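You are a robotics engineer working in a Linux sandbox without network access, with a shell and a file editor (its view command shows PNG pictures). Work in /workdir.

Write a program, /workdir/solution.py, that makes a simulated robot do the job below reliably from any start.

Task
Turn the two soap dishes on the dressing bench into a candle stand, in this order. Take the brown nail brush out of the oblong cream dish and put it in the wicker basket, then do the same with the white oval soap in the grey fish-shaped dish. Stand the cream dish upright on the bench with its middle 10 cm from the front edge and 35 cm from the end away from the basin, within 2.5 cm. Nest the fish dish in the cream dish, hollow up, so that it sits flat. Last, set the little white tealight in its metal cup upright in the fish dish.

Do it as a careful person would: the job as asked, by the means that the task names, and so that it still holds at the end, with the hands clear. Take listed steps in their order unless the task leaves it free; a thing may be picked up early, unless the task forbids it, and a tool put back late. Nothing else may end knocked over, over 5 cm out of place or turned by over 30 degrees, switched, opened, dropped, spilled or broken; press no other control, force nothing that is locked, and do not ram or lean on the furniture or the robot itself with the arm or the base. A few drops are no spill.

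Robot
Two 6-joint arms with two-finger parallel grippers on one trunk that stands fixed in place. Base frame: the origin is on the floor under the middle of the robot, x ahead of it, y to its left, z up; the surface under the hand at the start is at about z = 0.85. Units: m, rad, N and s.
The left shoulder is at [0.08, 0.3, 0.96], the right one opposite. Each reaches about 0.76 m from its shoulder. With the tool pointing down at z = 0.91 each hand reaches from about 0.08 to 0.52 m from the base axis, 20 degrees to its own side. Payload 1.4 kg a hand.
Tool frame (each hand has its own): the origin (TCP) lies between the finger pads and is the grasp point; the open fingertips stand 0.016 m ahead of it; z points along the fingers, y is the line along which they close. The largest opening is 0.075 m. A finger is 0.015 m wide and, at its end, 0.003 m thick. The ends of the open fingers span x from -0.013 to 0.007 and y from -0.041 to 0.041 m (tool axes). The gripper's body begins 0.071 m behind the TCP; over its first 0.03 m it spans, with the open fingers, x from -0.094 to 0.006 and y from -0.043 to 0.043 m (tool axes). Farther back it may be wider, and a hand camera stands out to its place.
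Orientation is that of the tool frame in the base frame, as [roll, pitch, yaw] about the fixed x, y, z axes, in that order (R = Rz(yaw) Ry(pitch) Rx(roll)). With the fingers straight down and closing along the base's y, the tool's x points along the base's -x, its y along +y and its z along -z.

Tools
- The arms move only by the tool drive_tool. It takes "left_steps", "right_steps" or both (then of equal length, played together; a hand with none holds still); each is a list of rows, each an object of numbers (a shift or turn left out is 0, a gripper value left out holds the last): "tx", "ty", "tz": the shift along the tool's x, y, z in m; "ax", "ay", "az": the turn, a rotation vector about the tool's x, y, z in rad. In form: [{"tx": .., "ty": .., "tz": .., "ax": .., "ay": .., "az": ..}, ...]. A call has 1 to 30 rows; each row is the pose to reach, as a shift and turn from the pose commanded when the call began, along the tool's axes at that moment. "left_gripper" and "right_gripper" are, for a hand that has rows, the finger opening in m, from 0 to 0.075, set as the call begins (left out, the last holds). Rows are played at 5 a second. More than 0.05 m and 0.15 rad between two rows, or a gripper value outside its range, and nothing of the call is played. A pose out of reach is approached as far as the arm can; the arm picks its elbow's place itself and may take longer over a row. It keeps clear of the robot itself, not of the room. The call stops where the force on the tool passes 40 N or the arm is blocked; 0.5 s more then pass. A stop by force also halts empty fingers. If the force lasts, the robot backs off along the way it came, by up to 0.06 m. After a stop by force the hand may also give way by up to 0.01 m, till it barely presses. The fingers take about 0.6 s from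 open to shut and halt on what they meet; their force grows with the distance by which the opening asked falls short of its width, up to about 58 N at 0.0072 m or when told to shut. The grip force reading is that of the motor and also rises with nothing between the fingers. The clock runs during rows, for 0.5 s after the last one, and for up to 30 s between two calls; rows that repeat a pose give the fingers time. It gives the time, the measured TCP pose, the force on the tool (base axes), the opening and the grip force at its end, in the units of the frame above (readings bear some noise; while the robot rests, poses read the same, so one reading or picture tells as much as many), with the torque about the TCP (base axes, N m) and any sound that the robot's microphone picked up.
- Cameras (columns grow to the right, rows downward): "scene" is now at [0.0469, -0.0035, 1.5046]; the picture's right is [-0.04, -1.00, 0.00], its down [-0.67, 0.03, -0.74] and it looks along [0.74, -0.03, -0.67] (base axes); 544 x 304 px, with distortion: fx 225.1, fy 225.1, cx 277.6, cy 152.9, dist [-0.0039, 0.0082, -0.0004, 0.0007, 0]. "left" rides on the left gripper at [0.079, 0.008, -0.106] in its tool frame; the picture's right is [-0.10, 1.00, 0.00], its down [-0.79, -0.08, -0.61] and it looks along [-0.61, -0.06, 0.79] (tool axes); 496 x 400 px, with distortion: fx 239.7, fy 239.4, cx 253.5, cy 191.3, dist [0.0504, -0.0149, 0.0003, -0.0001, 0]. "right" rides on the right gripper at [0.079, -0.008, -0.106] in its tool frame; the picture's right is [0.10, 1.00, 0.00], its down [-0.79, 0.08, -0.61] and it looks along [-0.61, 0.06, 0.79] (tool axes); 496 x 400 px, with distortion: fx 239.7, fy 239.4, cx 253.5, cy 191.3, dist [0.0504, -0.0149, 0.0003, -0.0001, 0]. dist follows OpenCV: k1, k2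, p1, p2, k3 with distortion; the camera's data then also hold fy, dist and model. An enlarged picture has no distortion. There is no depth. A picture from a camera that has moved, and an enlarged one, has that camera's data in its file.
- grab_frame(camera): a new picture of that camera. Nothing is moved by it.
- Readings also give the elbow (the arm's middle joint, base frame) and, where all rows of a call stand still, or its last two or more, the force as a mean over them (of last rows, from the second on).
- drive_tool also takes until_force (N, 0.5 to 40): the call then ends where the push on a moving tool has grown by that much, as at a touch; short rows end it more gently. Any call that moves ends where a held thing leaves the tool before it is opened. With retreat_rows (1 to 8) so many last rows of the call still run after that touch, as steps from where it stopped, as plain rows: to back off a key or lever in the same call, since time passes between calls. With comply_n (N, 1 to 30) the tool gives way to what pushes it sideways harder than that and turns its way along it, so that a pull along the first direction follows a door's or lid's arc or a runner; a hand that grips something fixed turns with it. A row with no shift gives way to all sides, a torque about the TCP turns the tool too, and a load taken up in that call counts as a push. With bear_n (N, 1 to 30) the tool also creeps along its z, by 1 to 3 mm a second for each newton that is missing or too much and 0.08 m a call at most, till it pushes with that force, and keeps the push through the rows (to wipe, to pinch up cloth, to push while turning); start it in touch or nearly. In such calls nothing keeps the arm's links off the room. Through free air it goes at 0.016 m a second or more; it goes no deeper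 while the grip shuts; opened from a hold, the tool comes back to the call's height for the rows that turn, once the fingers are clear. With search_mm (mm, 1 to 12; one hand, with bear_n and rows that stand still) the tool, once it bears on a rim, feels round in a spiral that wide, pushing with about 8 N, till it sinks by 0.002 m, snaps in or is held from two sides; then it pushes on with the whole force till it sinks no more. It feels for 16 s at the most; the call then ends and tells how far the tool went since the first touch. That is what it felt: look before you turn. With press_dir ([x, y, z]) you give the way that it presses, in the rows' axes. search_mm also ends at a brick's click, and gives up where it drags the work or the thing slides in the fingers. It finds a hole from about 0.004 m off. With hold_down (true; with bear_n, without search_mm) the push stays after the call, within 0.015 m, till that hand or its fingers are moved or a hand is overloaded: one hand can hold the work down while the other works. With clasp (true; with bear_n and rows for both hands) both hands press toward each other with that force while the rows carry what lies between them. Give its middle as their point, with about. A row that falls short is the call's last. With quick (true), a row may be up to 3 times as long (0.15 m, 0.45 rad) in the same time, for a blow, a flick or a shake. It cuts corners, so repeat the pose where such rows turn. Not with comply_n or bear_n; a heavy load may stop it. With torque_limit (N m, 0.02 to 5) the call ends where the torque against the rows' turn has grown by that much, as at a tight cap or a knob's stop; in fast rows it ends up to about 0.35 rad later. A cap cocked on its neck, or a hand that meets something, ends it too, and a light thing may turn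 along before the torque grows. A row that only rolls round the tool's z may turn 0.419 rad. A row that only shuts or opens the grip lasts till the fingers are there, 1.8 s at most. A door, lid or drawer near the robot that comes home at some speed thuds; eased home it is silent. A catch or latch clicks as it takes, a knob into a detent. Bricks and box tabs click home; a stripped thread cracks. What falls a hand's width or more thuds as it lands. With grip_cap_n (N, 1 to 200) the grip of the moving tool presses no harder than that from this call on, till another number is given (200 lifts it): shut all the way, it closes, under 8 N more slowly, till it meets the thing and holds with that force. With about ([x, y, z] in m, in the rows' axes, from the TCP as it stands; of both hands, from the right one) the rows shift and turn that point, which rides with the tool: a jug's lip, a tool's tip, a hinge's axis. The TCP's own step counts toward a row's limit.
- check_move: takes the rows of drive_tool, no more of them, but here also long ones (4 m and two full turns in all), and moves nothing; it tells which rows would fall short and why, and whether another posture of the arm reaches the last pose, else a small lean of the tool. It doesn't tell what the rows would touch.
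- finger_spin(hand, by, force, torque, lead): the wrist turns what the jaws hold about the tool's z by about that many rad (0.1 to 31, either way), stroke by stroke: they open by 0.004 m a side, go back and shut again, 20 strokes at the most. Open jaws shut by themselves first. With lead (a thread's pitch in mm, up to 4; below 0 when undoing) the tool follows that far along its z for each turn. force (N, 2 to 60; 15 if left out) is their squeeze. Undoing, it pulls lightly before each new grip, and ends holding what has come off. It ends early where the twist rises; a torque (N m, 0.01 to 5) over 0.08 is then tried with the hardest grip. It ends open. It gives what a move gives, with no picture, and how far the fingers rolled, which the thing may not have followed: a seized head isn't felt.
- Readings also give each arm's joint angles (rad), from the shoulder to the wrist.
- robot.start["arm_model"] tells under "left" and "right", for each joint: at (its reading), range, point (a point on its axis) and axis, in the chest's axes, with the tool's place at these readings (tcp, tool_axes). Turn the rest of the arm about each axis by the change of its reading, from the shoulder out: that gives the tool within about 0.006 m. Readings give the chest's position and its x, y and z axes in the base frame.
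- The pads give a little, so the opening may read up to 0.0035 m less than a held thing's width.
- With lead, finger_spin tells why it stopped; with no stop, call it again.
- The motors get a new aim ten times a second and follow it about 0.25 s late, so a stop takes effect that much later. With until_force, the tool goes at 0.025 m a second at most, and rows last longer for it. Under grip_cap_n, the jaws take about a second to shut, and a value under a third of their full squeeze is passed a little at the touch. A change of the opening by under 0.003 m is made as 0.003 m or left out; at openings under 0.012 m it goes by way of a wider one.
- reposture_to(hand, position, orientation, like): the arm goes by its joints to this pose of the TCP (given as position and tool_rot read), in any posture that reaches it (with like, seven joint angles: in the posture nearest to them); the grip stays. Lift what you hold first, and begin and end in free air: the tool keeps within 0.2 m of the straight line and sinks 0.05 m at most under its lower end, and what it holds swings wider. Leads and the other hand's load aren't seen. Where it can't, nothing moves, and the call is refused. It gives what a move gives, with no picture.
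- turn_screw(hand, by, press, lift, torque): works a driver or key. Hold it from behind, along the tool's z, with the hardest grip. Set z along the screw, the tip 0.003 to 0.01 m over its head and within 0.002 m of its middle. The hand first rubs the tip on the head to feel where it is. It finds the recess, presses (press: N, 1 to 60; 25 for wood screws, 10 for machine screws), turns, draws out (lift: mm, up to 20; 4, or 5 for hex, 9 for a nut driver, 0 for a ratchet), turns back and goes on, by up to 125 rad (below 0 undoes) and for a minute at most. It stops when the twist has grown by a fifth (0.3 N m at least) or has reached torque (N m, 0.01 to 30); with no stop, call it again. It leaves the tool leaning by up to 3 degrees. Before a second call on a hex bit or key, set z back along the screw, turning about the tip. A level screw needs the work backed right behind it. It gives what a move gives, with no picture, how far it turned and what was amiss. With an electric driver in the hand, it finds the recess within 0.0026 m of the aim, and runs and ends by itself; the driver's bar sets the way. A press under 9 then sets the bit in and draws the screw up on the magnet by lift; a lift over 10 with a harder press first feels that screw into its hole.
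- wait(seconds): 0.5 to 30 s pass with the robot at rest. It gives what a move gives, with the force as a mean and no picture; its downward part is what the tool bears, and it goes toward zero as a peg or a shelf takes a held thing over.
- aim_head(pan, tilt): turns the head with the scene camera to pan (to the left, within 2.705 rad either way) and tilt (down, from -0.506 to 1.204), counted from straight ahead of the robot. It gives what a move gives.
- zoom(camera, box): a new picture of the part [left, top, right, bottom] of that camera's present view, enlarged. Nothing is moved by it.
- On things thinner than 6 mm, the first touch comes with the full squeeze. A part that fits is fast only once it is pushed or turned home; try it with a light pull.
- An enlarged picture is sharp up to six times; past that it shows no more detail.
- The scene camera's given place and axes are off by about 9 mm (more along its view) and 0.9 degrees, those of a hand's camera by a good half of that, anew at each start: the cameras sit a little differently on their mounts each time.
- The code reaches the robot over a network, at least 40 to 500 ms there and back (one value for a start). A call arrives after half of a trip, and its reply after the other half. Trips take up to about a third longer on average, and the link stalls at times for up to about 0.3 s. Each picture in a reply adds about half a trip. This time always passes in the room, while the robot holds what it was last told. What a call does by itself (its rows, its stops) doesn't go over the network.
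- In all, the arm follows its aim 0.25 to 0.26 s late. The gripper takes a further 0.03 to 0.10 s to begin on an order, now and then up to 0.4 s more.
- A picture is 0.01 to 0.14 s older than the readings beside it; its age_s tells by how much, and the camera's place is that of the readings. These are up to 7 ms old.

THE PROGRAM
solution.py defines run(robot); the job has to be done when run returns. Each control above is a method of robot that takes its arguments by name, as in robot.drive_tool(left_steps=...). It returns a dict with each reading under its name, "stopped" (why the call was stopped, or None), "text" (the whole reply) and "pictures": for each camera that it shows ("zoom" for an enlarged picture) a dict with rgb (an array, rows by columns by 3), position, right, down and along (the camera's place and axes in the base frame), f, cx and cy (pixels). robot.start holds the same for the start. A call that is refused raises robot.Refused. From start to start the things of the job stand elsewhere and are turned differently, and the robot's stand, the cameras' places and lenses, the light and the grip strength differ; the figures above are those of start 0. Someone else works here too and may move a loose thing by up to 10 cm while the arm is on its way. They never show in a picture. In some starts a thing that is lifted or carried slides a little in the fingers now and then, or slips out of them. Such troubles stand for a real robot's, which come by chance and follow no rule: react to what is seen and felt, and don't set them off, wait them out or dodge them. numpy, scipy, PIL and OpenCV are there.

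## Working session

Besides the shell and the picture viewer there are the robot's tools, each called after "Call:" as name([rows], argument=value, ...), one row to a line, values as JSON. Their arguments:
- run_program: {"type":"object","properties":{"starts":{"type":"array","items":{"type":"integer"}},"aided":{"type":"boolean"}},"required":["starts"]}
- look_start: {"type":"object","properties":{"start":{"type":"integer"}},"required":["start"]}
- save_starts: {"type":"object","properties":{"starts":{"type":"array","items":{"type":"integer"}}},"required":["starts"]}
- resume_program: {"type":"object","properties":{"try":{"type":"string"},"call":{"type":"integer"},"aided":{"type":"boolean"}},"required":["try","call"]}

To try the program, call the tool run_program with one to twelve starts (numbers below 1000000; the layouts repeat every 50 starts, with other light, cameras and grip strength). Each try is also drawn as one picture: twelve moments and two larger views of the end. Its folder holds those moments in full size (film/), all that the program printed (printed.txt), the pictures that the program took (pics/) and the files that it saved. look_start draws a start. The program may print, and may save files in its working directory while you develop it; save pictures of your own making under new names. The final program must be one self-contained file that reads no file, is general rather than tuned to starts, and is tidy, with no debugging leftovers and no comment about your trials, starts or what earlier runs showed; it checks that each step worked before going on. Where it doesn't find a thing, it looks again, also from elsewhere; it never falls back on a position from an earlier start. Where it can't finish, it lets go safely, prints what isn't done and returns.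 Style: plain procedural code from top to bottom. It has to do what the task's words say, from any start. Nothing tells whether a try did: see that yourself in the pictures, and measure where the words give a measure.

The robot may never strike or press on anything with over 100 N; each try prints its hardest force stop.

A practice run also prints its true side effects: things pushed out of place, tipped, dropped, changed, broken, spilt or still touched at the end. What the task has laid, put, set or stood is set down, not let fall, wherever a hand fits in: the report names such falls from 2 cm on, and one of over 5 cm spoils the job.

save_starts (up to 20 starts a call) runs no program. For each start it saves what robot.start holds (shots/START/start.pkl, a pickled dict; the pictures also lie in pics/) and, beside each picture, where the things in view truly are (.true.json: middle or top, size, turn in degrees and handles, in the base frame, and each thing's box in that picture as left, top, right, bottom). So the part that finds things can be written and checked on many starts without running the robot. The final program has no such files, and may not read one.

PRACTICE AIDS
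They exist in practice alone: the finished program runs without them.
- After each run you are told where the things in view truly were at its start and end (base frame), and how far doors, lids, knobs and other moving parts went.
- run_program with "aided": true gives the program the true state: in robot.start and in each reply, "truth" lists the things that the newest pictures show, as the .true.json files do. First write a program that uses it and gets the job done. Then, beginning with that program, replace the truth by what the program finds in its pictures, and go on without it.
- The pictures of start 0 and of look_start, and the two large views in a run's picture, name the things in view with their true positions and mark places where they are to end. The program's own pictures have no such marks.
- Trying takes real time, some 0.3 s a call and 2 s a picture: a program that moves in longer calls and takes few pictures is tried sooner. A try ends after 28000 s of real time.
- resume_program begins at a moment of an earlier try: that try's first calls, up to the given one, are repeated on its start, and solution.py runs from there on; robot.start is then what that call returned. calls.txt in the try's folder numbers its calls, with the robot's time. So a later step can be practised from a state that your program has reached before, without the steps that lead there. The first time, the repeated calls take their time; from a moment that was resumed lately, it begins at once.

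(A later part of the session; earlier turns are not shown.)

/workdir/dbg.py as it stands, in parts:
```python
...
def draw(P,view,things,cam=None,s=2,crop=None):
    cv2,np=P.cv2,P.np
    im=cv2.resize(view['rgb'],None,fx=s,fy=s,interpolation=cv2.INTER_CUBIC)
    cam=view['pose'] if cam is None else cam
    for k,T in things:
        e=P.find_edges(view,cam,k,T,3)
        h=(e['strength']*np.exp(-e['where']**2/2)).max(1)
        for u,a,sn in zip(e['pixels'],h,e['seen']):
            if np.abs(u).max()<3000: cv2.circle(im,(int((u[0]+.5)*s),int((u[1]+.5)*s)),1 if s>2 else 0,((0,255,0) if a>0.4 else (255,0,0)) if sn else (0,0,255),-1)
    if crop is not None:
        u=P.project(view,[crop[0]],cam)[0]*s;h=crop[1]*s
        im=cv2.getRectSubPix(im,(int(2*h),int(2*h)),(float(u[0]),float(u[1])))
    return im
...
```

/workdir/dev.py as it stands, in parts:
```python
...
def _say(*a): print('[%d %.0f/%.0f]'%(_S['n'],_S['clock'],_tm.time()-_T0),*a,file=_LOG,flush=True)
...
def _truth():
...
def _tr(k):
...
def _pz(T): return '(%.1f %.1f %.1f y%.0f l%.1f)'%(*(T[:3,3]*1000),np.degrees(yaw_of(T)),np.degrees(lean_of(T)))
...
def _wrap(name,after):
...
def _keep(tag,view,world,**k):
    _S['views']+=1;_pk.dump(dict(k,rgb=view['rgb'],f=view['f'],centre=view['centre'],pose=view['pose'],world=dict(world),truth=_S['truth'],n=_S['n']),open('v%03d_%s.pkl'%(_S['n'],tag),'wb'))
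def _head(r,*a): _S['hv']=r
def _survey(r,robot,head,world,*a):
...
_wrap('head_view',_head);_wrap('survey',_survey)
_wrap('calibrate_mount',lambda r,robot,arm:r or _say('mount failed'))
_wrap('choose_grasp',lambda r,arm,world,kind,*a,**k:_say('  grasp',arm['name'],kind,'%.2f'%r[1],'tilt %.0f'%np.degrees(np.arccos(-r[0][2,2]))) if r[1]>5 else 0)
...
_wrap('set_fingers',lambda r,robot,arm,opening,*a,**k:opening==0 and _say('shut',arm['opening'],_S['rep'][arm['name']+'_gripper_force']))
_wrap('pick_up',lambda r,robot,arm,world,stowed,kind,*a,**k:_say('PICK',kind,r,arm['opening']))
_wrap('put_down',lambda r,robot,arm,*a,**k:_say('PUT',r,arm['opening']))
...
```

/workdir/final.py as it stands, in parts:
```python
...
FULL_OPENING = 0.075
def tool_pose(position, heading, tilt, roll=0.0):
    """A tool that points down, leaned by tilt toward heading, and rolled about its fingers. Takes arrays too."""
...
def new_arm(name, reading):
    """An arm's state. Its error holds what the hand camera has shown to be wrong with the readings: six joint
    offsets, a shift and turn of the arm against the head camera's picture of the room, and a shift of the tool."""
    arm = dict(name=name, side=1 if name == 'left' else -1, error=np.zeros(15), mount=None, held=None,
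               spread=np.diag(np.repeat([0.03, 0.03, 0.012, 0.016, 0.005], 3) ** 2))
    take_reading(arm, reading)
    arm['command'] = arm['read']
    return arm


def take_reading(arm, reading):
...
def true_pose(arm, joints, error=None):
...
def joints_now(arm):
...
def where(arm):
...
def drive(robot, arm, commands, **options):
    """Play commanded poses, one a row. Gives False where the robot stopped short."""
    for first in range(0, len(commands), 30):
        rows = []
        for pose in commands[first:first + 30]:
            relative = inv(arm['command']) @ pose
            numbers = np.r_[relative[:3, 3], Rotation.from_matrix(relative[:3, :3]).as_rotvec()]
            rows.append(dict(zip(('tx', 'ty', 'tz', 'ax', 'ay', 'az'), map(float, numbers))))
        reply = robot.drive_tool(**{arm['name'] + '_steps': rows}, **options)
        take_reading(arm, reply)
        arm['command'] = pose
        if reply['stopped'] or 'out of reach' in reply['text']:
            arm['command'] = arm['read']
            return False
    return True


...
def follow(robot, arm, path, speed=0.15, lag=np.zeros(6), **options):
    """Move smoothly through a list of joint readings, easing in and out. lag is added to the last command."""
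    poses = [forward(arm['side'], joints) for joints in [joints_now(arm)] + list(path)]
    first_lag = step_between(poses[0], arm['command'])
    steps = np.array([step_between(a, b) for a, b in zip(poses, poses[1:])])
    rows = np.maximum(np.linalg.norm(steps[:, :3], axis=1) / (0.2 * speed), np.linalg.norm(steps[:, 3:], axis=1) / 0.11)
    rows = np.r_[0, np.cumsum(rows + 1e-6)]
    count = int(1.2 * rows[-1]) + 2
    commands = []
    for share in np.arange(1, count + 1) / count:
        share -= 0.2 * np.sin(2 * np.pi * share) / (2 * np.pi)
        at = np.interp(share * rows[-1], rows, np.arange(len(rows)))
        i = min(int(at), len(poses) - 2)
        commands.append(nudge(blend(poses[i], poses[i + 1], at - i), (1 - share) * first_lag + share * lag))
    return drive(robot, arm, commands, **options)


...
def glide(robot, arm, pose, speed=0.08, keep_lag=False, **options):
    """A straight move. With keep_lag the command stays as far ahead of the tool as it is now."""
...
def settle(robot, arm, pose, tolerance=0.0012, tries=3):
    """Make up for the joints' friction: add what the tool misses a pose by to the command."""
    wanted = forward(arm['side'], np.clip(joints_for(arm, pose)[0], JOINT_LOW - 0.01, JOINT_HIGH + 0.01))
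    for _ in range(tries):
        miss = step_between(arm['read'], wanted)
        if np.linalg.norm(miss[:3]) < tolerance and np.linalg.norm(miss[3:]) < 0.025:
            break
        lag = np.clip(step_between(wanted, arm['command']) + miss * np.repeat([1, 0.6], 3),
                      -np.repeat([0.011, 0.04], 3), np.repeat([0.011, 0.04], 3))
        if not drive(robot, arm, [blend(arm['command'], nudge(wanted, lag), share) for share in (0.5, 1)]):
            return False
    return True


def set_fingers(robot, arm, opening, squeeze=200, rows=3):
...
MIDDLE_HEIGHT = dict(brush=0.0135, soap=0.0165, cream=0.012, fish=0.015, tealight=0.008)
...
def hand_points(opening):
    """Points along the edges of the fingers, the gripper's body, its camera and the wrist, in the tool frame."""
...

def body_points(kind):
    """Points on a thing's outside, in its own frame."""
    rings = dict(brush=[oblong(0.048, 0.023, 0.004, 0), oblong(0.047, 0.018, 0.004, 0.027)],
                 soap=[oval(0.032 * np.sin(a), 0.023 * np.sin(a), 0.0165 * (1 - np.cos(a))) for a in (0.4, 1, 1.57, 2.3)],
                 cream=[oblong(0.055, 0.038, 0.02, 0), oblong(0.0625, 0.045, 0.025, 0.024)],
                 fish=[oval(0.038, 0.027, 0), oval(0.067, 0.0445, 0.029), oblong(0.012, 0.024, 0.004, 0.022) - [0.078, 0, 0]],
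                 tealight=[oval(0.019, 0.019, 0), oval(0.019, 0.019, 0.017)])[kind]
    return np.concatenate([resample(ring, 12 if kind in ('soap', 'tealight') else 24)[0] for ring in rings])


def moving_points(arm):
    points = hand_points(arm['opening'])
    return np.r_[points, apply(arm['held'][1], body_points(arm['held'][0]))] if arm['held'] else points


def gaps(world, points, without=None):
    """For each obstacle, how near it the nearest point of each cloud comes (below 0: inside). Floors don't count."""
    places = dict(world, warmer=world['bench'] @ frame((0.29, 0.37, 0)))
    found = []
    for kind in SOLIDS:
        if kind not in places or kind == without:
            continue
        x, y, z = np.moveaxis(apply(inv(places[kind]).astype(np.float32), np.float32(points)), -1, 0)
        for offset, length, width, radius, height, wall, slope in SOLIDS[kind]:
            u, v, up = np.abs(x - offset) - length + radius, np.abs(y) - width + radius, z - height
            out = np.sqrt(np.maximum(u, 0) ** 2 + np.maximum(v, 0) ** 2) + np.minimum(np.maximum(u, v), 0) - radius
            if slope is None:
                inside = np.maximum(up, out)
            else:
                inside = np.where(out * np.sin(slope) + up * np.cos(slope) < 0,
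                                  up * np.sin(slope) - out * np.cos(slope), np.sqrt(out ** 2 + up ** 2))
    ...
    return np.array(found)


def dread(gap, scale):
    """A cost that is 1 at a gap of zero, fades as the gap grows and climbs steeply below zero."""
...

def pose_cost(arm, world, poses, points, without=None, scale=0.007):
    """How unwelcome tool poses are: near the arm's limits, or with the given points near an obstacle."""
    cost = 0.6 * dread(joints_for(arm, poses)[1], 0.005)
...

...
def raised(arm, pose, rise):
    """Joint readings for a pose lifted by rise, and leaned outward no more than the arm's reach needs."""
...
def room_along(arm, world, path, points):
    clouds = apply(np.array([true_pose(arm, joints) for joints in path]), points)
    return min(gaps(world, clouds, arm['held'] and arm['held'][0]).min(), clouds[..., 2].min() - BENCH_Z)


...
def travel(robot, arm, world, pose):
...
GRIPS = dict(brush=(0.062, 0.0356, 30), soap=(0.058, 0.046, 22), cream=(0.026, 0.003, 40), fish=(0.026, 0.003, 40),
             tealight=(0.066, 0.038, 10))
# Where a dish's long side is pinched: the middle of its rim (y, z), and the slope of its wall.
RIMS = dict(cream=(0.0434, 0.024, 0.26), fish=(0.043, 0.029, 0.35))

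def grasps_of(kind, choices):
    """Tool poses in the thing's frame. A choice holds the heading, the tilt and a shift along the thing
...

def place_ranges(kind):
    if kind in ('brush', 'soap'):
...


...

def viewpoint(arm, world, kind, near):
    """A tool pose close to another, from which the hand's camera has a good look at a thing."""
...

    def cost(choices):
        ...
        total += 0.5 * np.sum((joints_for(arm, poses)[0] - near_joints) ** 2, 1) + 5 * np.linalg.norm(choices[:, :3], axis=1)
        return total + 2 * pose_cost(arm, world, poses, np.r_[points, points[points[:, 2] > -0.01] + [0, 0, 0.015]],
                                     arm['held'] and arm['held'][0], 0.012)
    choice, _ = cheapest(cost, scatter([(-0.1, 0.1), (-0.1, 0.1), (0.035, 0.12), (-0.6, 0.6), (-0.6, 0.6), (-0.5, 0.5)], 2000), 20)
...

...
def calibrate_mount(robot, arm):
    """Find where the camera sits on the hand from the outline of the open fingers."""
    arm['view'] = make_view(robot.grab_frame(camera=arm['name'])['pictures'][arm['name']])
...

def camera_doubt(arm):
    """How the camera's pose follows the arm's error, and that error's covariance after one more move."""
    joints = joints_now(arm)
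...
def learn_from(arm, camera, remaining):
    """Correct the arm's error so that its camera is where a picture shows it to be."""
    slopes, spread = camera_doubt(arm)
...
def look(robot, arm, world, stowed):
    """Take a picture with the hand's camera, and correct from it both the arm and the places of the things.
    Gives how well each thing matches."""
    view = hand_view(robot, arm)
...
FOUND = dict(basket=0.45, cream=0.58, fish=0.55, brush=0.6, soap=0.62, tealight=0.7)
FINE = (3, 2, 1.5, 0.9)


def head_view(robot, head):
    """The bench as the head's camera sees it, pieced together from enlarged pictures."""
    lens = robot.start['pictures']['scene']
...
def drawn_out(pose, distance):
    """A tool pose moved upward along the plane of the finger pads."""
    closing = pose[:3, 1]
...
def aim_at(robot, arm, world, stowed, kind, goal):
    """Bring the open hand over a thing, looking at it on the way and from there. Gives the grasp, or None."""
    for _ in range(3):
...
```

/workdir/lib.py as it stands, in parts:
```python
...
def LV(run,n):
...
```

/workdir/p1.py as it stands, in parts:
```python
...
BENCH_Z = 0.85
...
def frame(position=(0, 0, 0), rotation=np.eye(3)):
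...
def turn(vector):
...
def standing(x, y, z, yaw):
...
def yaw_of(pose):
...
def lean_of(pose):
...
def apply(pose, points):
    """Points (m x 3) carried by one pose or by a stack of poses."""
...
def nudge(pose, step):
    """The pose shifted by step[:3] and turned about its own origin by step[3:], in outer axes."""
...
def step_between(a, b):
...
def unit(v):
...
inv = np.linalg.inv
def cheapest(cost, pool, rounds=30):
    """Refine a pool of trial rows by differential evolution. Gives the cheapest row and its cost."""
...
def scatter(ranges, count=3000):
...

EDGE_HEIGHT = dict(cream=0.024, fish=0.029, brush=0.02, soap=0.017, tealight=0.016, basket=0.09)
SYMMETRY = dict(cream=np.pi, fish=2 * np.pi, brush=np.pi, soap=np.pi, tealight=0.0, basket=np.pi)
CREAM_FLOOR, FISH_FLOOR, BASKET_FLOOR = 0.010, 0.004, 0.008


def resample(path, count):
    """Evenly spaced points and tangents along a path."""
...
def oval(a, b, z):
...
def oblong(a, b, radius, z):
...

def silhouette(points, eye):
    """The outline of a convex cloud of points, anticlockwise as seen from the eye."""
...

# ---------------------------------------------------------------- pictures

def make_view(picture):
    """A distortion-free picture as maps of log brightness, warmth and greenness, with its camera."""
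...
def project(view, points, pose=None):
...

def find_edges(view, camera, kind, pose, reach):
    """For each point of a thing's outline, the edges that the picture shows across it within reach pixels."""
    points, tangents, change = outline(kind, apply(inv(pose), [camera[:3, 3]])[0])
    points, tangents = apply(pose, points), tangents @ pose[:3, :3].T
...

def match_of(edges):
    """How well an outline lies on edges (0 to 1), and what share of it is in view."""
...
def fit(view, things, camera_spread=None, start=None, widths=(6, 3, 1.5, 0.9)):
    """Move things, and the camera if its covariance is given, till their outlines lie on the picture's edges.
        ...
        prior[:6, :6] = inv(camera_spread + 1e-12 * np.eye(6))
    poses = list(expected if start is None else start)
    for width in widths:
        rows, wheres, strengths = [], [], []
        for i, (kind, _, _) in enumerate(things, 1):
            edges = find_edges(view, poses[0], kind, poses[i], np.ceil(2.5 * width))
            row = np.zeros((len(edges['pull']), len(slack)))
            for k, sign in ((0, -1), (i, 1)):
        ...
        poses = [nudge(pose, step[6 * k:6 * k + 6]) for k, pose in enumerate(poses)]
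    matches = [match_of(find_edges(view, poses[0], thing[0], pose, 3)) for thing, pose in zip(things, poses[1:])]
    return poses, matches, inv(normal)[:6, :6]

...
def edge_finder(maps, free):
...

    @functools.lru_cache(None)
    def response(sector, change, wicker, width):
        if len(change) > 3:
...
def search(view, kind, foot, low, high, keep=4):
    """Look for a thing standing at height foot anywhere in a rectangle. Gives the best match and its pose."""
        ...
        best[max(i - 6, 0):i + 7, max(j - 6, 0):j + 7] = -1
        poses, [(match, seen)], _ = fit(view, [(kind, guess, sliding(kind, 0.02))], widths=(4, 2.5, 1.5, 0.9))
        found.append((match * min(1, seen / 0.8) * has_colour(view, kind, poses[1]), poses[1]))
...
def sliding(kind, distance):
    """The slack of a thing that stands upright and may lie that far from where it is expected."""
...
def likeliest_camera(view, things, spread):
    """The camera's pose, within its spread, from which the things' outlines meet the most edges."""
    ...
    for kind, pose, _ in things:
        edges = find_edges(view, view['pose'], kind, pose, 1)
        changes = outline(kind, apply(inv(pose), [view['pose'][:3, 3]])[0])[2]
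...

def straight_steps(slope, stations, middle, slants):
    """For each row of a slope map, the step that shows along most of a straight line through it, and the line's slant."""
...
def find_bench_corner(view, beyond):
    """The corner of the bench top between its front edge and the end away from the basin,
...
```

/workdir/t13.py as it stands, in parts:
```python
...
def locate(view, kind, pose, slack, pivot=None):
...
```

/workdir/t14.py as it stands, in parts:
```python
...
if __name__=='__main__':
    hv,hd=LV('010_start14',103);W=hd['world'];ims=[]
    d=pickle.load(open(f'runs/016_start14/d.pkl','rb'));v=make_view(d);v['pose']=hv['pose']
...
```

```bash
cd /workdir; python3 - <<'EOF'
s=open('p1.py').read()
s=s.replace('''CREAM_FLOOR, FISH_FLOOR, BASKET_FLOOR = 0.010, 0.004, 0.008
''','''# From the bottom up: a later thing may lie in an earlier one and hide it.
LAYERS = ('basket', 'cream', 'fish', 'brush', 'soap', 'tealight')
# What holds other things: the height of its floor, and the half length and width within which they lie on it.
FLOORS = dict(basket=(0.008, 0.135, 0.095), cream=(0.010, 0.05, 0.035), fish=(0.004, 0.05, 0.035))
NESTED_HEIGHT = 0.015
''')
# body parts and blanking move here
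s=s.replace('''def silhouette(points, eye):''','''def body_parts(kind):
    """Points on the convex parts of a thing's outside, in its own frame."""
    parts = dict(brush=[[oblong(0.048, 0.023, 0.004, 0), oblong(0.047, 0.018, 0.004, 0.027)]],
                 soap=[[oval(0.032 * np.sin(a), 0.023 * np.sin(a), 0.0165 * (1 - np.cos(a))) for a in (0.4, 1, 1.57, 2.3)]],
                 cream=[[oblong(0.055, 0.038, 0.02, 0), oblong(0.0625, 0.045, 0.025, 0.024)]],
                 fish=[[oval(0.038, 0.027, 0), oval(0.067, 0.0445, 0.029)], [oblong(0.012, 0.024, 0.004, 0.022) - [0.078, 0, 0]]],
                 tealight=[[oval(0.019, 0.019, 0), oval(0.019, 0.019, 0.017)]],
                 basket=[[oblong(0.148, 0.105, 0.033, 0.095)]])[kind]
    return [np.concatenate([resample(ring, 12 if kind in ('soap', 'tealight') else 24)[0] for ring in part]) for part in parts]


def body_points(kind):
    return np.concatenate(body_parts(kind))


def silhouette(points, eye):''').replace('def body_parts(kind)','@functools.lru_cache(None)\ndef body_parts(kind)')
s=s.replace('''def find_edges(view, camera, kind, pose, reach):
    """For each point of a thing's outline, the edges that the picture shows across it within reach pixels."""
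''','''def blanked(view, things):
    """The view without the parts that the given things, as (kind, pose), cover."""
    free = view['free'].copy()
    for kind, pose in things:
        for part in body_parts(kind):
            if apply(inv(view['pose']) @ pose, part)[:, 2].min() > 0.01:
                hull = cv2.convexHull(np.int32(np.clip(project(view, apply(pose, part)), -2000, 2000)))
                cv2.fillConvexPoly(free, hull, 0)
                cv2.polylines(free, [hull], True, 0, 5)
    return dict(view, free=free)


def find_edges(view, kind, pose, reach):
    """For each point of a thing's outline, the edges that the picture shows across it within reach pixels."""
    camera = view['pose']
''')
s=s.replace('''def match_of(edges):''','''def edges_of_all(view, kinds, poses, reach):
    """The edges at each thing's outline, but for what lies on it. The first pose is the camera's."""
    view, things = dict(view, pose=poses[0]), list(zip(kinds, poses[1:]))
    return [find_edges(blanked(view, [thing for thing in things if kind in LAYERS[:3] and thing[0] in LAYERS[LAYERS.index(kind) + 1:]]),
                       kind, pose, reach) for kind, pose in things]


def match_of(edges):''')
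s=s.replace('''    poses = list(expected if start is None else start)
''','''    kinds, poses = [kind for kind, _, _ in things], list(expected if start is None else start)
''')
s=s.replace('''        for i, (kind, _, _) in enumerate(things, 1):
            edges = find_edges(view, poses[0], kind, poses[i], np.ceil(2.5 * width))
''','''        for i, edges in enumerate(edges_of_all(view, kinds, poses, np.ceil(2.5 * width)), 1):
''')
s=s.replace('''    matches = [match_of(find_edges(view, poses[0], thing[0], pose, 3)) for thing, pose in zip(things, poses[1:])]
    return poses, matches, inv(normal)[:6, :6]''','''    return poses, [match_of(edges) for edges in edges_of_all(view, kinds, poses, 3)], inv(normal)[:6, :6]''')
s=s.replace("edges = find_edges(view, view['pose'], kind, pose, 1)","edges = find_edges(view, kind, pose, 1)")
s=s.replace('''        poses, [(match, seen)], _ = fit(view, [(kind, guess, sliding(kind, 0.02))], widths=(4, 2.5, 1.5, 0.9))''',
'''        slack = sliding(kind, 0.02) + [0, 0, 0.007, 0, 0, 0]
        poses, [(match, seen)], _ = fit(view, [(kind, guess, slack)], widths=(4, 2.5, 1.5, 0.9))''')
s=s.replace('''def straight_steps(''','''def locate(view, kind, pose, slack, pivot):
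    """The pose of a thing that may have shifted, and turned about a pivot, by the six standard deviations; and its match."""
    swing = np.block([[np.eye(3), np.cross(view['pose'][:3, 3] - pivot, np.eye(3))], [np.zeros((3, 3)), np.eye(3)]])
    spread = swing @ np.diag(slack) ** 2 @ swing.T
    things = [(kind, pose, np.zeros(6))]
    poses, [(match, _)], _ = fit(view, things, spread, [likeliest_camera(view, things, spread), pose], FINE)
    return view['pose'] @ inv(poses[0]) @ pose, match


def straight_steps(''')
s=s.replace('''def make_view(picture):''','''FINE = (3, 2, 1.5, 0.9)


def make_view(picture):''')
open('p1.py','w').write(s)

s=open('p2.py').read()
s=s.replace('''    take_reading(arm, reading)
    arm['command'] = arm['read']
    return arm''','''    take_reading(arm, reading)
    arm['command'] = arm['read']
    arm['mount'] = arm['given mount'] = inv(arm['read']) @ make_view(reading['pictures'][name])['pose']
    return arm''').replace("error=np.zeros(15), mount=None, held=None,","error=np.zeros(15), held=None,")
s=s.replace('''        reply = robot.drive_tool(**{arm['name'] + '_steps': rows}, **options)
''','''        try:
            reply = robot.drive_tool(**{arm['name'] + '_steps': rows}, **options)
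        except robot.Refused:
            return False
''')
s=s.replace("    return drive(robot, arm, commands, **options)","    return drive(robot, arm, commands + commands[-1:] * 2, **options)")
s=s.replace("for share in (0.5, 1)]):","for share in (0.6, 1, 1, 1)]):")
open('p2.py','w').write(s)

s=open('p3.py').read()
a=s.index('def body_points(kind):');b=s.index('def moving_points(arm):')
s=s[:a]+s[b:]
s=s.replace("def gaps(world, points, without=None):","def gaps(world, points, without=()):").replace("kind not in places or kind == without","kind not in places or kind in without")
s=s.replace("def pose_cost(arm, world, poses, points, without=None, scale=0.007):","def pose_cost(arm, world, poses, points, without=(), scale=0.007):")
s=s.replace("min(gaps(world, clouds, arm['held'] and arm['held'][0]).min(),","min(gaps(world, clouds).min(),")
s=s.replace("cream=(0.0434, 0.024, 0.26)","cream=(0.0434, 0.024, 0.31)")
a=s.index('def place_ranges(kind):');b=s.index('def viewpoint(')
s=s[:a]+'''def place_ranges(goal):
    if goal[0] == 'basket':
        return [(-0.12, 0.12), (-0.08, 0.08), (0.002, 0.03), (-1.3, 1.3), (0, 1.25), (-2.0, 2.0)]
    return [(-np.pi, np.pi)]


def places_of(arm, world, kind, goal, in_hand, choices):
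    """Tool poses that put a held thing at its goal, and what each costs. In the basket a choice holds the spot,
    the gap under the thing and the tool's angles; elsewhere the thing's turn about the vertical."""
    hand, support, seat = hand_points(GRIPS[kind][1] + 0.014), goal[0], world[goal[0]] @ goal[1]
    if support == 'basket':
        poses = tool_pose(np.zeros(3), *choices[:, 3:].T)
        things = poses @ in_hand
        middles = apply(things, [[0, 0, MIDDLE_HEIGHT[kind]]])[:, 0]
        lowest = np.minimum(apply(things, body_points(kind))[..., 2].min(1), apply(poses, hand)[..., 2].min(1) - 0.003)
        poses[:, :3, 3] = apply(seat, choices[:, :3]) - np.c_[middles[:, :2], lowest]
        fall = choices[:, 2] + middles[:, 2] - lowest - MIDDLE_HEIGHT[kind]
        cost = 0.35 * (fall / 0.015) ** 2 + 10 * np.maximum(np.abs(choices[:, :2]) - [0.1, 0.06], 0).sum(1)
    else:
        angle, cost = choices[:, 0], np.zeros(len(choices))
        if kind in RIMS:
            angle = np.round(angle / np.pi) * np.pi + 0.25 * np.sin(2 * angle) * (support == 'bench')
            cost = 3 * np.sin(angle) ** 2
        things = np.tile(seat, (len(choices), 1, 1))
        things[:, :3, :3] = things[:, :3, :3] @ turn(np.outer(angle, [0, 0, 1]))
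        poses = things @ inv(in_hand)
    passed = (kind,) if support in ('basket', 'bench') else (kind, 'cream', 'fish')
    cost += dread(gaps(world, apply(poses @ in_hand, body_points(kind)), passed), 0.007).sum(0)
    return poses, cost + pose_cost(arm, world, poses, hand, [kind]) + 0.2 * (1 + poses[:, 2, 2])


def choose_grasp(arm, world, kind, goal):
    """The grasp, in the thing's frame, that suits both picking it up and putting it at its goal; and its cost."""
    hand = hand_points(GRIPS[kind][0])

    def cost(choices):
        grasps = grasps_of(kind, choices)
        total = pose_cost(arm, world, world[kind] @ grasps, hand, [kind]) + 0.3 * choices[:, 1] ** 2
        total += 0.05 * choices[:, 2] ** 2 * (kind == 'brush')
        fair = total < 20
        total[fair] += places_of(arm, world, kind, goal, inv(grasps[fair]), choices[fair, 3:])[1]
        return np.where(fair, total, total + 200)
    choice, least = cheapest(cost, scatter([(-np.pi, np.pi), (-0.5, 1.1), (-1, 1)] + place_ranges(goal), 12000), 60)
    return grasps_of(kind, choice[None])[0], least


def choose_place(arm, world, goal):
    kind, in_hand = arm['held']
    choice, least = cheapest(lambda choices: places_of(arm, world, kind, goal, in_hand, choices)[1],
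                             scatter(place_ranges(goal), 8000 if goal[0] == 'basket' else 400), 50)
    return places_of(arm, world, kind, goal, in_hand, choice[None])[0][0], least


'''+s[b:]
s=s.replace('''        return total + 2 * pose_cost(arm, world, poses, np.r_[points, points[points[:, 2] > -0.01] + [0, 0, 0.015]],
                                     arm['held'] and arm['held'][0], 0.012)''','''        return total + 2 * pose_cost(arm, world, poses, np.r_[points, points[points[:, 2] > -0.01] + [0, 0, 0.015]], (), 0.012)''')
open('p3.py','w').write(s)
EOF
cat > p4.py <<'EOF'

# ---------------------------------------------------------------- finding the things

FOUND = dict(basket=0.45, cream=0.58, fish=0.55, brush=0.6, soap=0.62, tealight=0.7)
WHOLE_BENCH = (0.3, -0.48), (0.85, 0.48)


def apart(a, b):
    return np.linalg.norm(a[:2, 3] - b[:2, 3])


def lies_in(world, kind, holder):
    return kind in world and holder in world and \
        (np.abs(apply(inv(world[holder]), [world[kind][:3, 3]])[0, :2]) < FLOORS[holder][1:]).all()


def in_sight(world):
    """The known things but for those in the basket, whose walls hide them."""
    return [kind for kind in world if kind in ('basket', 'bench') or not lies_in(world, kind, 'basket')]


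def stand_on_support(eye, world, kind):
    """Slide a thing along the line of sight till it stands on the bench or on the floor of what holds it."""
    pose, foot = world[kind], BENCH_Z
    for holder in LAYERS[:min(LAYERS.index(kind), 3)]:
        if lies_in(world, kind, holder) and kind != 'cream':
            foot = world[holder][2, 3] + (NESTED_HEIGHT if kind == 'fish' else FLOORS[holder][0])
    foot += 0.0015 * (kind == 'brush')
    sight = pose[:3, 3] + [0, 0, EDGE_HEIGHT[kind]] - eye
    x, y, _ = eye + sight * (foot + EDGE_HEIGHT[kind] - eye[2]) / sight[2]
    world[kind] = standing(x, y, foot, yaw_of(pose))


def fit_world(view, world, loose, spread, camera):
    """Fit the things in sight, and the camera, to a picture. The loose ones may be a centimetre off."""
    kinds = in_sight(world)
    things = [(kind, world[kind], np.array([0.003, 0, 0, 0, 0, 0.01]) if kind == 'bench'
               else sliding(kind, 0.01 if kind in loose else 0.002)) for kind in kinds]
    poses, matches, remaining = fit(view, things, spread, [camera] + [world[kind] for kind in kinds], (4,) + FINE)
    return poses[0], remaining, dict(zip(kinds, poses[1:])), dict(zip(kinds, matches))


def find_again(view, world, kind, region):
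    """Search a picture for a thing and enter it in the world. What lay in the basket has moved with it."""
    match, pose = search(view, kind, BENCH_Z + 0.005 * (kind != 'basket'), *region)
    if match < FOUND[kind]:
        return False
    contents = {other: inv(world[kind]) @ world[other] for other in world if other not in in_sight(world) and kind == 'basket'}
    world[kind] = pose
    stand_on_support(view['pose'][:3, 3], world, kind)
    world.update({other: world[kind] @ inside for other, inside in contents.items()})
    return True

# ---------------------------------------------------------------- the hand cameras

def hand_view(robot, arm):
    """A picture of the hand's camera, placed where the camera is believed to be. What the hand holds
    is measured and then blanked out."""
    view = make_view(robot.grab_frame(camera=arm['name'])['pictures'][arm['name']])
    arm['read'] = view['pose'] @ inv(arm['given mount'])
    view['pose'] = arm['mount']
    if arm['held']:
        kind, in_hand = arm['held']
        pose, match = locate(view, kind, in_hand, [0.004, 0.0015, 0.004, 0.1 if kind in RIMS else 0.03, 0.1, 0.05], np.zeros(3))
        if match > 0.5:
            arm['held'] = kind, pose
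        view = blanked(view, [arm['held']])
    arm['view'] = dict(view, pose=where(arm) @ arm['mount'])
    return arm['view']


def calibrate_mount(robot, arm):
    """Find where the camera sits on the hand from the outline of the open fingers."""
    view = hand_view(robot, arm)
    view = dict(view, pose=arm['mount'], free=np.ones_like(view['free']))
    poses, [(match, _)], _ = fit(view, [('fingers', np.eye(4), np.zeros(6))], np.diag(np.repeat([0.005, 0.007], 3) ** 2),
                                 widths=(10, 6, 3, 1.5, 1))
    if match > 0.6:
        arm['mount'] = poses[0]
    return match > 0.6


def camera_doubt(arm):
    """How the camera's pose follows the arm's error, and that error's covariance after one more move."""
    joints = joints_now(arm)
    camera = true_pose(arm, joints) @ arm['mount']
    slopes = np.array([step_between(camera, true_pose(arm, joints, arm['error'] + 1e-5 * e) @ arm['mount'])
                       for e in np.eye(15)]).T / 1e-5
    return slopes, arm['spread'] + np.diag(np.repeat([0.002, 0.006, 0.002, 0.0, 0.0005], 3) ** 2)


def learn_from(arm, camera, remaining):
    """Correct the arm's error so that its camera is where a picture shows it to be."""
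    slopes, spread = camera_doubt(arm)
    gain = spread @ slopes.T @ inv(slopes @ spread @ slopes.T)
    for _ in range(2):
        arm['error'] = arm['error'] + gain @ step_between(where(arm) @ arm['mount'], camera)
    arm['spread'] = spread - gain @ slopes @ spread + gain @ remaining @ gain.T


def look(robot, arm, world):
    """Take a picture with the hand's camera, and correct from it both the arm and the places of the things.
    A thing that is not where it was is sought around there. Gives how well each thing matches."""
    view = hand_view(robot, arm)
    slopes, spread = camera_doubt(arm)
    spread = slopes @ spread @ slopes.T
    camera = likeliest_camera(view, [(kind, world[kind], None) for kind in in_sight(world)], 2 * spread)
    camera, remaining, poses, matches = fit_world(view, world, [], spread, camera)
    moved = [kind for kind in LAYERS if kind in matches and matches[kind][1] > 0.6 and matches[kind][0] < FOUND[kind] - 0.15
             and find_again(dict(view, pose=camera), world, kind, world[kind][:2, 3] + [[-0.12], [0.12]])]
    if moved:
        camera, remaining, poses, matches = fit_world(view, world, moved, spread, camera)
    learn_from(arm, camera, remaining)
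    world.update({kind: poses[kind] for kind, (match, _) in matches.items() if match > 0.4 and kind != 'bench'})
    return {kind: match for kind, (match, _) in matches.items()}

# ---------------------------------------------------------------- the head camera

def enlarged(robot, head, left, top, width):
    """An enlarged picture of the head's camera; its left, top and width are tangents of the angle of view."""
    lens = head['lens']
    box = np.array([lens['cx'], lens['cy']] * 2) + lens['f'] * np.array([left, top, left + width, top + 0.562 * width])
    box = np.clip(box, 0, lens['rgb'].shape[1::-1] * 2)
    return robot.zoom(camera='scene', box=[int(side) for side in box])['pictures']['zoom']


def head_view(robot, head):
    """The bench as the head's camera sees it, pieced together from enlarged pictures."""
    zoomed, centre = 610.0, np.array([530.0, 300.0])
    canvas = np.zeros((560, 1060, 3), np.uint8)
    for corner in ((-0.88, -0.5), (-0.01, -0.5), (-0.88, -0.03), (-0.01, -0.03)):
        part = enlarged(robot, head, *corner, 0.89)
        scale = zoomed / part['f']
        mapping = np.c_[scale * np.eye(2), centre - scale * np.array([part['cx'], part['cy']])]
        cv2.warpAffine(part['rgb'], mapping, canvas.shape[1::-1], canvas, cv2.INTER_CUBIC, cv2.BORDER_TRANSPARENT)
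    view = make_view(dict(part, rgb=canvas, f=zoomed, cx=centre[0], cy=centre[1]))
    return dict(view, pose=head.setdefault('pose', view['pose']))


def watch_nest(robot, head, world, fish, slack):
    """Measure the fish dish on or over the cream dish, and the cream dish under it, in one sharp picture."""
    x, y, depth = apply(inv(head['pose']) @ fish, [[-0.01, 0, 0.02]])[0]
    view = dict(make_view(enlarged(robot, head, x / depth - 0.25, y / depth - 0.14, 0.5)), pose=head['pose'])
    fish, match = locate(view, 'fish', fish, slack, apply(fish, [[0, 0, 0.029]])[0])
    poses, [(cream_match, _)], _ = fit(blanked(view, [('fish', fish)]), [('cream', world['cream'], sliding('cream', 0.003))])
    if cream_match > 0.45:
        world['cream'] = poses[1]
    return fish, match


def level_head(view, head, world):
    """Correct the head camera's height and lean from the sizes and shapes of the things on the bench."""
    kinds = [kind for kind in LAYERS if kind in world]
    poses, _, _ = fit(view, [(kind, world[kind], sliding(kind, 0.02)) for kind in kinds],
                      np.diag([1e-4, 1e-4, 0.008, 0.01, 0.01, 1e-4]) ** 2, widths=(3, 2, 1.5, 0.9, 0.9))
    head['pose'] = poses[0]
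    world.update(zip(kinds, poses[1:]))


def survey(robot, head, world):
    """Bring the world up to date with the head's camera. A thing that doesn't show is struck out."""
    view = head_view(robot, head)
    matches = fit_world(view, world, LAYERS, None, view['pose'])[3] if world else {}
    lost = [kind for kind in LAYERS if kind not in world or kind in matches and matches[kind][0] < FOUND[kind] - 0.1]
    for kind in lost:
        if not find_again(view, world, kind, WHOLE_BENCH) and kind != 'basket':
            world.pop(kind, None)
    if 'cream' not in world and 'fish' in world:
        trial = dict(world, cream=standing(*world['fish'][:2, 3], BENCH_Z, yaw_of(world['fish'])))
        stand_on_support(view['pose'][:3, 3], trial, 'fish')
        if fit_world(view, trial, LAYERS, None, view['pose'])[3]['cream'][0] > 0.5:
            world.update(trial)
    if world:
        poses = fit_world(view, world, LAYERS, None, view['pose'])[2]
        world.update({kind: poses[kind] for kind in LAYERS if kind in poses})
    if lies_in(world, 'fish', 'cream'):
        level = standing(*world['fish'][:2, 3], BENCH_Z + NESTED_HEIGHT - 0.001, yaw_of(world['fish']))
        world['fish'] = watch_nest(robot, head, world, level, [0.004, 0.004, 0.001, 0.03, 0.1, 0.05])[0]
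    return view


def first_survey(robot):
    """Find the things and the bench's corner, with the head turned another way for as long as one is missing."""
    tries = []
    for pan, tilt in ((0.0, 0.95), (0.12, 0.88), (-0.15, 1.0), (0.0, 0.85)):
        robot.aim_head(pan=pan, tilt=tilt)
        head, world = dict(lens=robot.start['pictures']['scene']), {}
        for _ in range(2):
            view = survey(robot, head, world)
            if len(world) >= 3:
                level_head(view, head, world)
            if len(world) == len(LAYERS):
                break
        if world:
            corner = find_bench_corner(dict(view, pose=head['pose']), max(pose[1, 3] for pose in world.values()) + 0.04)
            world.update({} if corner is None else dict(bench=corner))
        if len(world) > len(LAYERS):
            break
    return head, world

# ---------------------------------------------------------------- handling

PARKED = np.array([-0.9, -0.115, 1.84, 1.419, np.pi / 2, 0])
TOO_COSTLY = 15


def lifted(pose, rise):
    return nudge(pose, [0, 0, rise, 0, 0, 0])


def drawn_out(pose, distance):
    """A tool pose moved upward along the plane of the finger pads."""
    closing = pose[:3, 1]
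    return nudge(pose, np.r_[distance * unit([0, 0, 1] - closing[2] * closing), 0, 0, 0])


def rise(robot, arm, height):
    start = where(arm)
    return follow(robot, arm, [raised(arm, start, part) for part in np.linspace(0, height, 2 + int(height / 0.012))[1:]], 0.07)


def hover(robot, arm, world, pose):
    pose = true_pose(arm, raised(arm, pose, 0))
    return travel(robot, arm, world, pose) and settle(robot, arm, pose, 0.002, 2)


def come_down(robot, arm, pose, tolerance=0.0012, tries=3):
    return glide(robot, arm, pose, 0.04, keep_lag=True) and settle(robot, arm, pose, tolerance, tries)


def is_holding(arm):
    width = GRIPS[arm['held'][0]][1]
    return max(width - 0.008, 0.0005) < arm['opening'] < width + 0.008


def aim_at(robot, arm, world, kind, goal):
    """Bring the open hand over a thing, looking at it on the way and from there. Gives the grasp, or None."""
    for _ in range(3):
        grasp, cost = choose_grasp(arm, world, kind, goal)
        if cost > TOO_COSTLY or not travel(robot, arm, world, viewpoint(arm, world, kind, world[kind] @ grasp)):
            return None
        if look(robot, arm, world).get(kind, 0) < 0.4:
            return None
        grasp, cost = choose_grasp(arm, world, kind, goal)
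        before = world[kind]
        set_fingers(robot, arm, GRIPS[kind][0])
        if cost > TOO_COSTLY or not hover(robot, arm, world, drawn_out(before @ grasp, 0.025)):
            return None
        if look(robot, arm, world).get(kind, 0) > 0.3 and apart(before, world[kind]) < 0.008:
            return grasp
    return None


def pick_up(robot, arm, world, kind, goal):
    grasp = aim_at(robot, arm, world, kind, goal)
    if grasp is None or not come_down(robot, arm, world[kind] @ grasp):
        return False
    set_fingers(robot, arm, 0, GRIPS[kind][2])
    arm['held'] = kind, inv(grasp)
    if not is_holding(arm):
        return False
    del world[kind]
    return rise(robot, arm, 0.02) and is_holding(arm)


def steer_into_nest(robot, arm, head, world, goal):
    """The fish dish lies level only in the very middle of the cream dish's rim: steer it there by the head's camera."""
    for gap in (0.004, 0.001, 0.001):
        fish, match = watch_nest(robot, head, world, where(arm) @ arm['held'][1], [0.002, 0.002, 0.0005, 0.01, 0.03, 0.02])
        if match > 0.45:
            arm['held'] = 'fish', inv(where(arm)) @ fish
        if not come_down(robot, arm, lifted(choose_place(arm, world, goal)[0], gap), 0.0005, 4):
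            return False
    return True


def put_down(robot, arm, head, world, goal):
    """Carry the held thing over its goal, looking on the way, and set it there."""
    kind, support = arm['held'][0], goal[0]
    look(robot, arm, world)
    for height in dict(basket=(0.11, 0.02), bench=(0.015,), cream=(0.025, 0.008), fish=(0.04, 0.012))[support]:
        pose, cost = choose_place(arm, world, goal)
        if cost > TOO_COSTLY or not hover(robot, arm, world, lifted(pose, height)):
            return False
        look(robot, arm, world)
    if support == 'cream':
        arrived = steer_into_nest(robot, arm, head, world, goal)
    else:
        arrived = come_down(robot, arm, lifted(choose_place(arm, world, goal)[0], 0.002 * (support != 'basket')))
    if not arrived or not is_holding(arm):
        return False
    left = where(arm) @ arm['held'][1]
    world[kind] = standing(*left[:2, 3], (world[support] @ goal[1])[2, 3], yaw_of(left))
    return True


def let_go(robot, arm, world):
    """Open the fingers a little, draw them out and take the arm out of the way."""
    if arm['held']:
        set_fingers(robot, arm, min(arm['opening'] + 0.014, FULL_OPENING))
        arm['held'] = None
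    glide(robot, arm, drawn_out(where(arm), 0.016), 0.04)
    rise(robot, arm, 0.03)
    travel(robot, arm, world, true_pose(arm, PARKED))
    set_fingers(robot, arm, FULL_OPENING)

# ---------------------------------------------------------------- the job

# Each step's thing and its goal: what it is to stand on, and where in that one's frame.
GOALS = dict(brush=('basket', frame((0, 0, FLOORS['basket'][0]))), soap=('basket', frame((0, 0, FLOORS['basket'][0]))),
             cream=('bench', frame((0.10, -0.35, 0))), fish=('cream', frame((0, 0, NESTED_HEIGHT))),
             tealight=('fish', frame((0, 0, FLOORS['fish'][0]))))


def is_done(world, kind, tries):
    support, offset = GOALS[kind]
    if support == 'basket':
        return lies_in(world, kind, 'basket')
    if kind not in world or support not in world or apart(world[kind], world[support] @ offset) > 0.015:
        return False
    return kind != 'fish' or lean_of(world[kind]) < np.radians(3 if tries['fish'] < 3 and not tries['tealight'] else 8)


def run(robot):
    arms = [new_arm(name, robot.start) for name in ('left', 'right')]
    for arm in arms:
        follow(robot, arm, [raised(arm, where(arm), height) for height in (0.04, 0.08, 0.12)] + [PARKED])
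        calibrate_mount(robot, arm)
    head, world = first_survey(robot)
    work(robot, arms, head, world, dict.fromkeys(GOALS, 0))


def work(robot, arms, head, world, tries):
    while True:
        todo = [kind for kind in GOALS if not is_done(world, kind, tries)]
        if not todo or tries[todo[0]] > 3 or todo[0] not in world:
            break
        kind, goal = todo[0], GOALS[todo[0]]
        tries[kind] += 1
        arm = min(arms, key=lambda arm: choose_grasp(arm, world, kind, goal)[1])
        if pick_up(robot, arm, world, kind, goal):
            put_down(robot, arm, head, world, goal)
        let_go(robot, arm, world)
        survey(robot, head, world)
    print('not done:', todo)
EOF
python3 - <<'EOF'
s=open('/workdir/dev.py').read()
a=s.index('def _head(r,*a)');b=s.index("_wrap('calibrate_mount'")
s=s[:a]+'''def _tall(): return ' | '.join('%s %s y%s t%s'%(k[:3],t['centre'],t.get('yaw'),t.get('tilt')) for k,t in _truth().items())
def _survey(r,robot,head,world,*a):
    _say('survey',' '.join(k[:3]+_pz(T).replace(' l0.0','') for k,T in world.items()));_keep('head',r,world);_S['head']=head;_state(world)
    if _truth(): _say('   ',_tall())
_ARMS=[]
_wrap('new_arm',lambda r,*a:_ARMS.append(r))
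def _state(world): _pk.dump(dict(arms=[{k:(v if k!='view' else dict(v,rgb=None,maps=None)) for k,v in a.items()} for a in _ARMS],world=world,head=_S.get('head')),open('s%03d.pkl'%_S['n'],'wb'))
_look0=look
def look(robot,arm,world,*a,**k):
    T0=where(arm);w0=dict(world);h0=arm['held'];r=_look0(robot,arm,world,*a,**k)
    _say('look',arm['name'],'tcp',_pz(where(arm)),'corr',step_between(T0,where(arm))*np.repeat([1000,57.3],3),' '.join('%s %.2f/%.0f'%(k[:3],m,1000*np.linalg.norm(world[k][:3,3]-w0[k][:3,3])) for k,m in r.items() if m>0.05 and k in world and k in w0))
    if arm['held']: _say('    held %.2f'%_S['loc'],step_between(h0[1],arm['held'][1])*np.repeat([1000,57.3],3),_pz(where(arm)@arm['held'][1]),_tr(arm['held'][0]))
    _keep(arm['name'],dict(arm['view'],pose=where(arm)@arm['mount']),world,held=arm['held'],held0=h0,tool=where(arm),before=w0,tool0=T0,mount=arm['mount'],joints=joints_now(arm));_state(world);return r
def _loc(r,view,*a): _S['loc']=r[1];_S['locview']=view
_wrap('locate',_loc);_wrap('survey',_survey)
def _nest_truth():
    T={(t['name'],'top' in t):t for t in _S['truth'] or []};f,c,ff=T.get(('spa dish',True)),T.get(('soap dish',False)),T.get(('fish soap dish',False))
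    return '' if not(f and c and ff) else 'true %s t%s y%s'%((np.array(f['top'])-c['centre'])*1000+[0,0,8],ff['tilt'],(ff['yaw']-c['yaw']+90)%180-90)
def _rel(world,F):
    d=F[:3,3]-world['cream'][:3,3];r=Rotation.from_matrix(F[:3,:3]).as_euler('xyz',degrees=True);r[2]=(r[2]-np.degrees(yaw_of(world['cream']))+90)%180-90
    return '%s %s'%(d*1000,r)
def _watch(r,robot,head,world,fish,slack):
    _say('  watch %.2f'%r[1],'was',_rel(world,fish),'now',_rel(world,r[0]),_nest_truth());_keep('nest',_S['locview'],world,fish=r[0],fish0=fish,slack=slack)
_wrap('watch_nest',_watch)
_wrap('find_again',lambda r,view,world,kind,region:_S.get('head') and _say('  find',kind,r,'%.2f'%_S['srch'],_pz(world[kind]) if r else ''))
def _srch(r,*a,**k): _S['srch']=r[0]
_wrap('search',_srch)
'''+s[b:]
s=s.replace("lambda r,robot,arm,world,stowed,kind,*a,**k:_say('PICK'","lambda r,robot,arm,world,kind,*a,**k:_say('PICK'")
open('/workdir/dev.py','w').write(s)
s=open('/workdir/dbg.py').read().replace("P.find_edges(view,cam,k,T,3)","P.find_edges(dict(view,pose=cam),k,T,3)").replace("1 if s>2 else 0","1 if s>=2 else 0")
open('/workdir/dbg.py','w').write(s)
EOF
sh mk.sh; python3 -m pyflakes final.py; cat > t15.py <<'EOF'
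from lib import *
import pickle
def pz(T): return '(%.1f %.1f %.1f y%.0f)'%(*(T[:3,3]*1000),np.degrees(yaw_of(T)))
for run,ns in [('010_start0',[9]),('010_start7',[9]),('010_start14',[9,38,71,103,141,165,200])]:
  W={}
  for n in ns:
    v,d=LV(run,n);t=time.time()
    head_view=lambda r,h:v;watch_nest=lambda r,h,w,f,s:(f,1)
    survey(None,{},W);print(run,n,' '.join(k[:3]+pz(T) for k,T in W.items()),{k[:3]:round(m[0],2) for k,m in fit_world(v,W,LAYERS,None,v['pose'])[3].items()},'%.1f'%(time.time()-t))
for run,n in [('010_start14',k) for k in (21,85,90,118,120,125,155,177,179,184)][1:]:
    v,d=LV(run,n);v['pose']=d['mount'];k,h=d['held'];p,m=locate(v,k,h,[0.004, 0.0015, 0.004, 0.1 if k in RIMS else 0.03, 0.1, 0.05],np.zeros(3));print(n,k,'%.2f'%m,step_between(h,p)*np.repeat([1000,57.3],3))
EOF
export OMP_NUM_THREADS=1 OPENBLAS_NUM_THREADS=1; python3 t15.py | sed 's/np.float64//g'
```

```text
python3.13: No module named pyflakes
Traceback (most recent call last):
  File "/workdir/t15.py", line 9, in <module>
    survey(None,{},W);print(run,n,' '.join(k[:3]+pz(T) for k,T in W.items()),{k[:3]:round(m[0],2) for k,m in fit_world(v,W,LAYERS,None,v['pose'])[3].items()},'%.1f'%(time.time()-t))
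    ~~~~~~^^^^^^^^^^^
  File "<string>", line 981, in survey
  File "<string>", line 951, in head_view
  File "<string>", line 940, in enlarged
KeyError: 'lens'
```

```bash
cd /workdir; sed -i 's/^import pickle$/import lib/; s/head_view=lambda r,h:v;watch_nest=/lib.head_view=lambda r,h:v;lib.watch_nest=/' t15.py; export OMP_NUM_THREADS=1 OPENBLAS_NUM_THREADS=1; python3 t15.py | sed 's/np.float64//g'
```

```text
010_start0 9 bas(692.9 41.0 850.0 y89) cre(500.9 -96.3 850.0 y179) fis(504.0 185.5 850.0 y-1) bru(502.1 -95.9 861.5 y179) soa(503.2 183.4 854.0 y-2) tea(512.8 -262.2 850.0 y0) {'bas': (0.73), 'cre': (0.93), 'fis': (0.72), 'bru': (0.84), 'soa': (0.98), 'tea': (0.96)} 3.0
010_start7 9 bas(694.2 100.7 850.0 y88) cre(459.7 -33.8 850.0 y-1) fis(464.8 246.8 850.0 y0) bru(459.7 -33.4 861.5 y179) soa(463.8 244.5 854.0 y179) tea(421.8 -150.1 850.0 y-0) {'bas': (0.81), 'cre': (0.87), 'fis': (0.71), 'bru': (0.76), 'soa': (0.98), 'tea': (0.98)} 2.7
010_start14 9 bas(602.1 89.6 850.0 y88) cre(400.7 -78.6 850.0 y0) fis(401.0 202.6 850.0 y1) bru(400.8 -78.3 861.5 y0) soa(400.0 200.7 854.0 y-0) tea(406.6 -194.1 850.0 y0) {'bas': (0.82), 'cre': (0.88), 'fis': (0.63), 'bru': (0.81), 'soa': (0.98), 'tea': (0.98)} 3.1
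010_start14 38 bas(602.1 89.6 850.0 y88) cre(400.3 -78.6 850.0 y0) fis(401.1 202.8 850.0 y1) soa(400.0 200.7 854.0 y-0) tea(406.7 -194.0 850.0 y0) {'bas': (0.82), 'cre': (0.83), 'fis': (0.66), 'soa': (0.98), 'tea': (0.98)} 0.6
010_start14 71 bas(602.2 89.6 850.0 y88) cre(400.3 -78.6 850.0 y0) fis(400.9 202.3 850.0 y1) soa(567.4 52.4 858.0 y5) tea(406.7 -194.0 850.0 y0) {'bas': (0.82), 'cre': (0.83), 'fis': (0.63), 'tea': (0.98)} 0.9
010_start14 103 bas(602.1 89.6 850.0 y88) cre(388.0 64.2 850.0 y178) fis(400.8 202.2 850.0 y1) soa(567.4 52.4 858.0 y5) tea(406.7 -194.0 850.0 y0) {'bas': (0.82), 'cre': (0.82), 'fis': (0.65), 'tea': (0.98)} 1.2
010_start14 141 bas(602.1 89.6 850.0 y88) fis(388.9 66.6 864.0 y-1) soa(567.4 52.4 858.0 y5) tea(406.7 -194.0 850.0 y0) cre(388.6 65.8 850.0 y-1) {'bas': (0.82), 'fis': (0.62), 'tea': (0.98), 'cre': (0.75)} 1.9
010_start14 165 bas(602.2 89.6 850.0 y88) fis(389.3 66.8 864.0 y-1) soa(567.4 52.4 858.0 y5) tea(423.8 -133.1 850.0 y-0) cre(388.5 65.8 850.0 y-1) {'bas': (0.81), 'fis': (0.62), 'tea': (0.98), 'cre': (0.77)} 0.7
010_start14 200 bas(602.1 89.6 850.0 y88) fis(389.6 67.0 864.0 y-1) soa(567.4 52.4 858.0 y5) tea(392.9 63.8 868.0 y0) cre(388.6 65.8 850.0 y-1) {'bas': (0.82), 'fis': (0.64), 'tea': (0.75), 'cre': (0.78)} 0.6
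85 cream 0.67 [ 0.048 -0.125 -0.225  0.09   0.011  0.02 ]
90 cream 0.69 [ 0.015 -0.07  -0.121  0.061 -0.009  0.01 ]
118 fish 0.62 [ 0.951 -0.782 -5.382  1.873  0.04   1.773]
120 fish 0.66 [ 1.43  -1.174 -2.27   1.877  0.806  1.177]
125 fish 0.71 [ 1.357  0.489 -4.513  0.939  0.622  1.044]
155 tealight 0.65 [-2.486 -1.001 -0.258 -0.474 -1.41   0.642]
177 tealight 0.82 [-0.423  0.403  0.078  0.345  2.991 -0.493]
179 tealight 0.82 [ 2.681 -0.145  3.121 -0.103 -2.198  0.033]
184 tealight 0.78 [ 2.104 -0.217  0.572 -0.308 -2.563  0.164]
```

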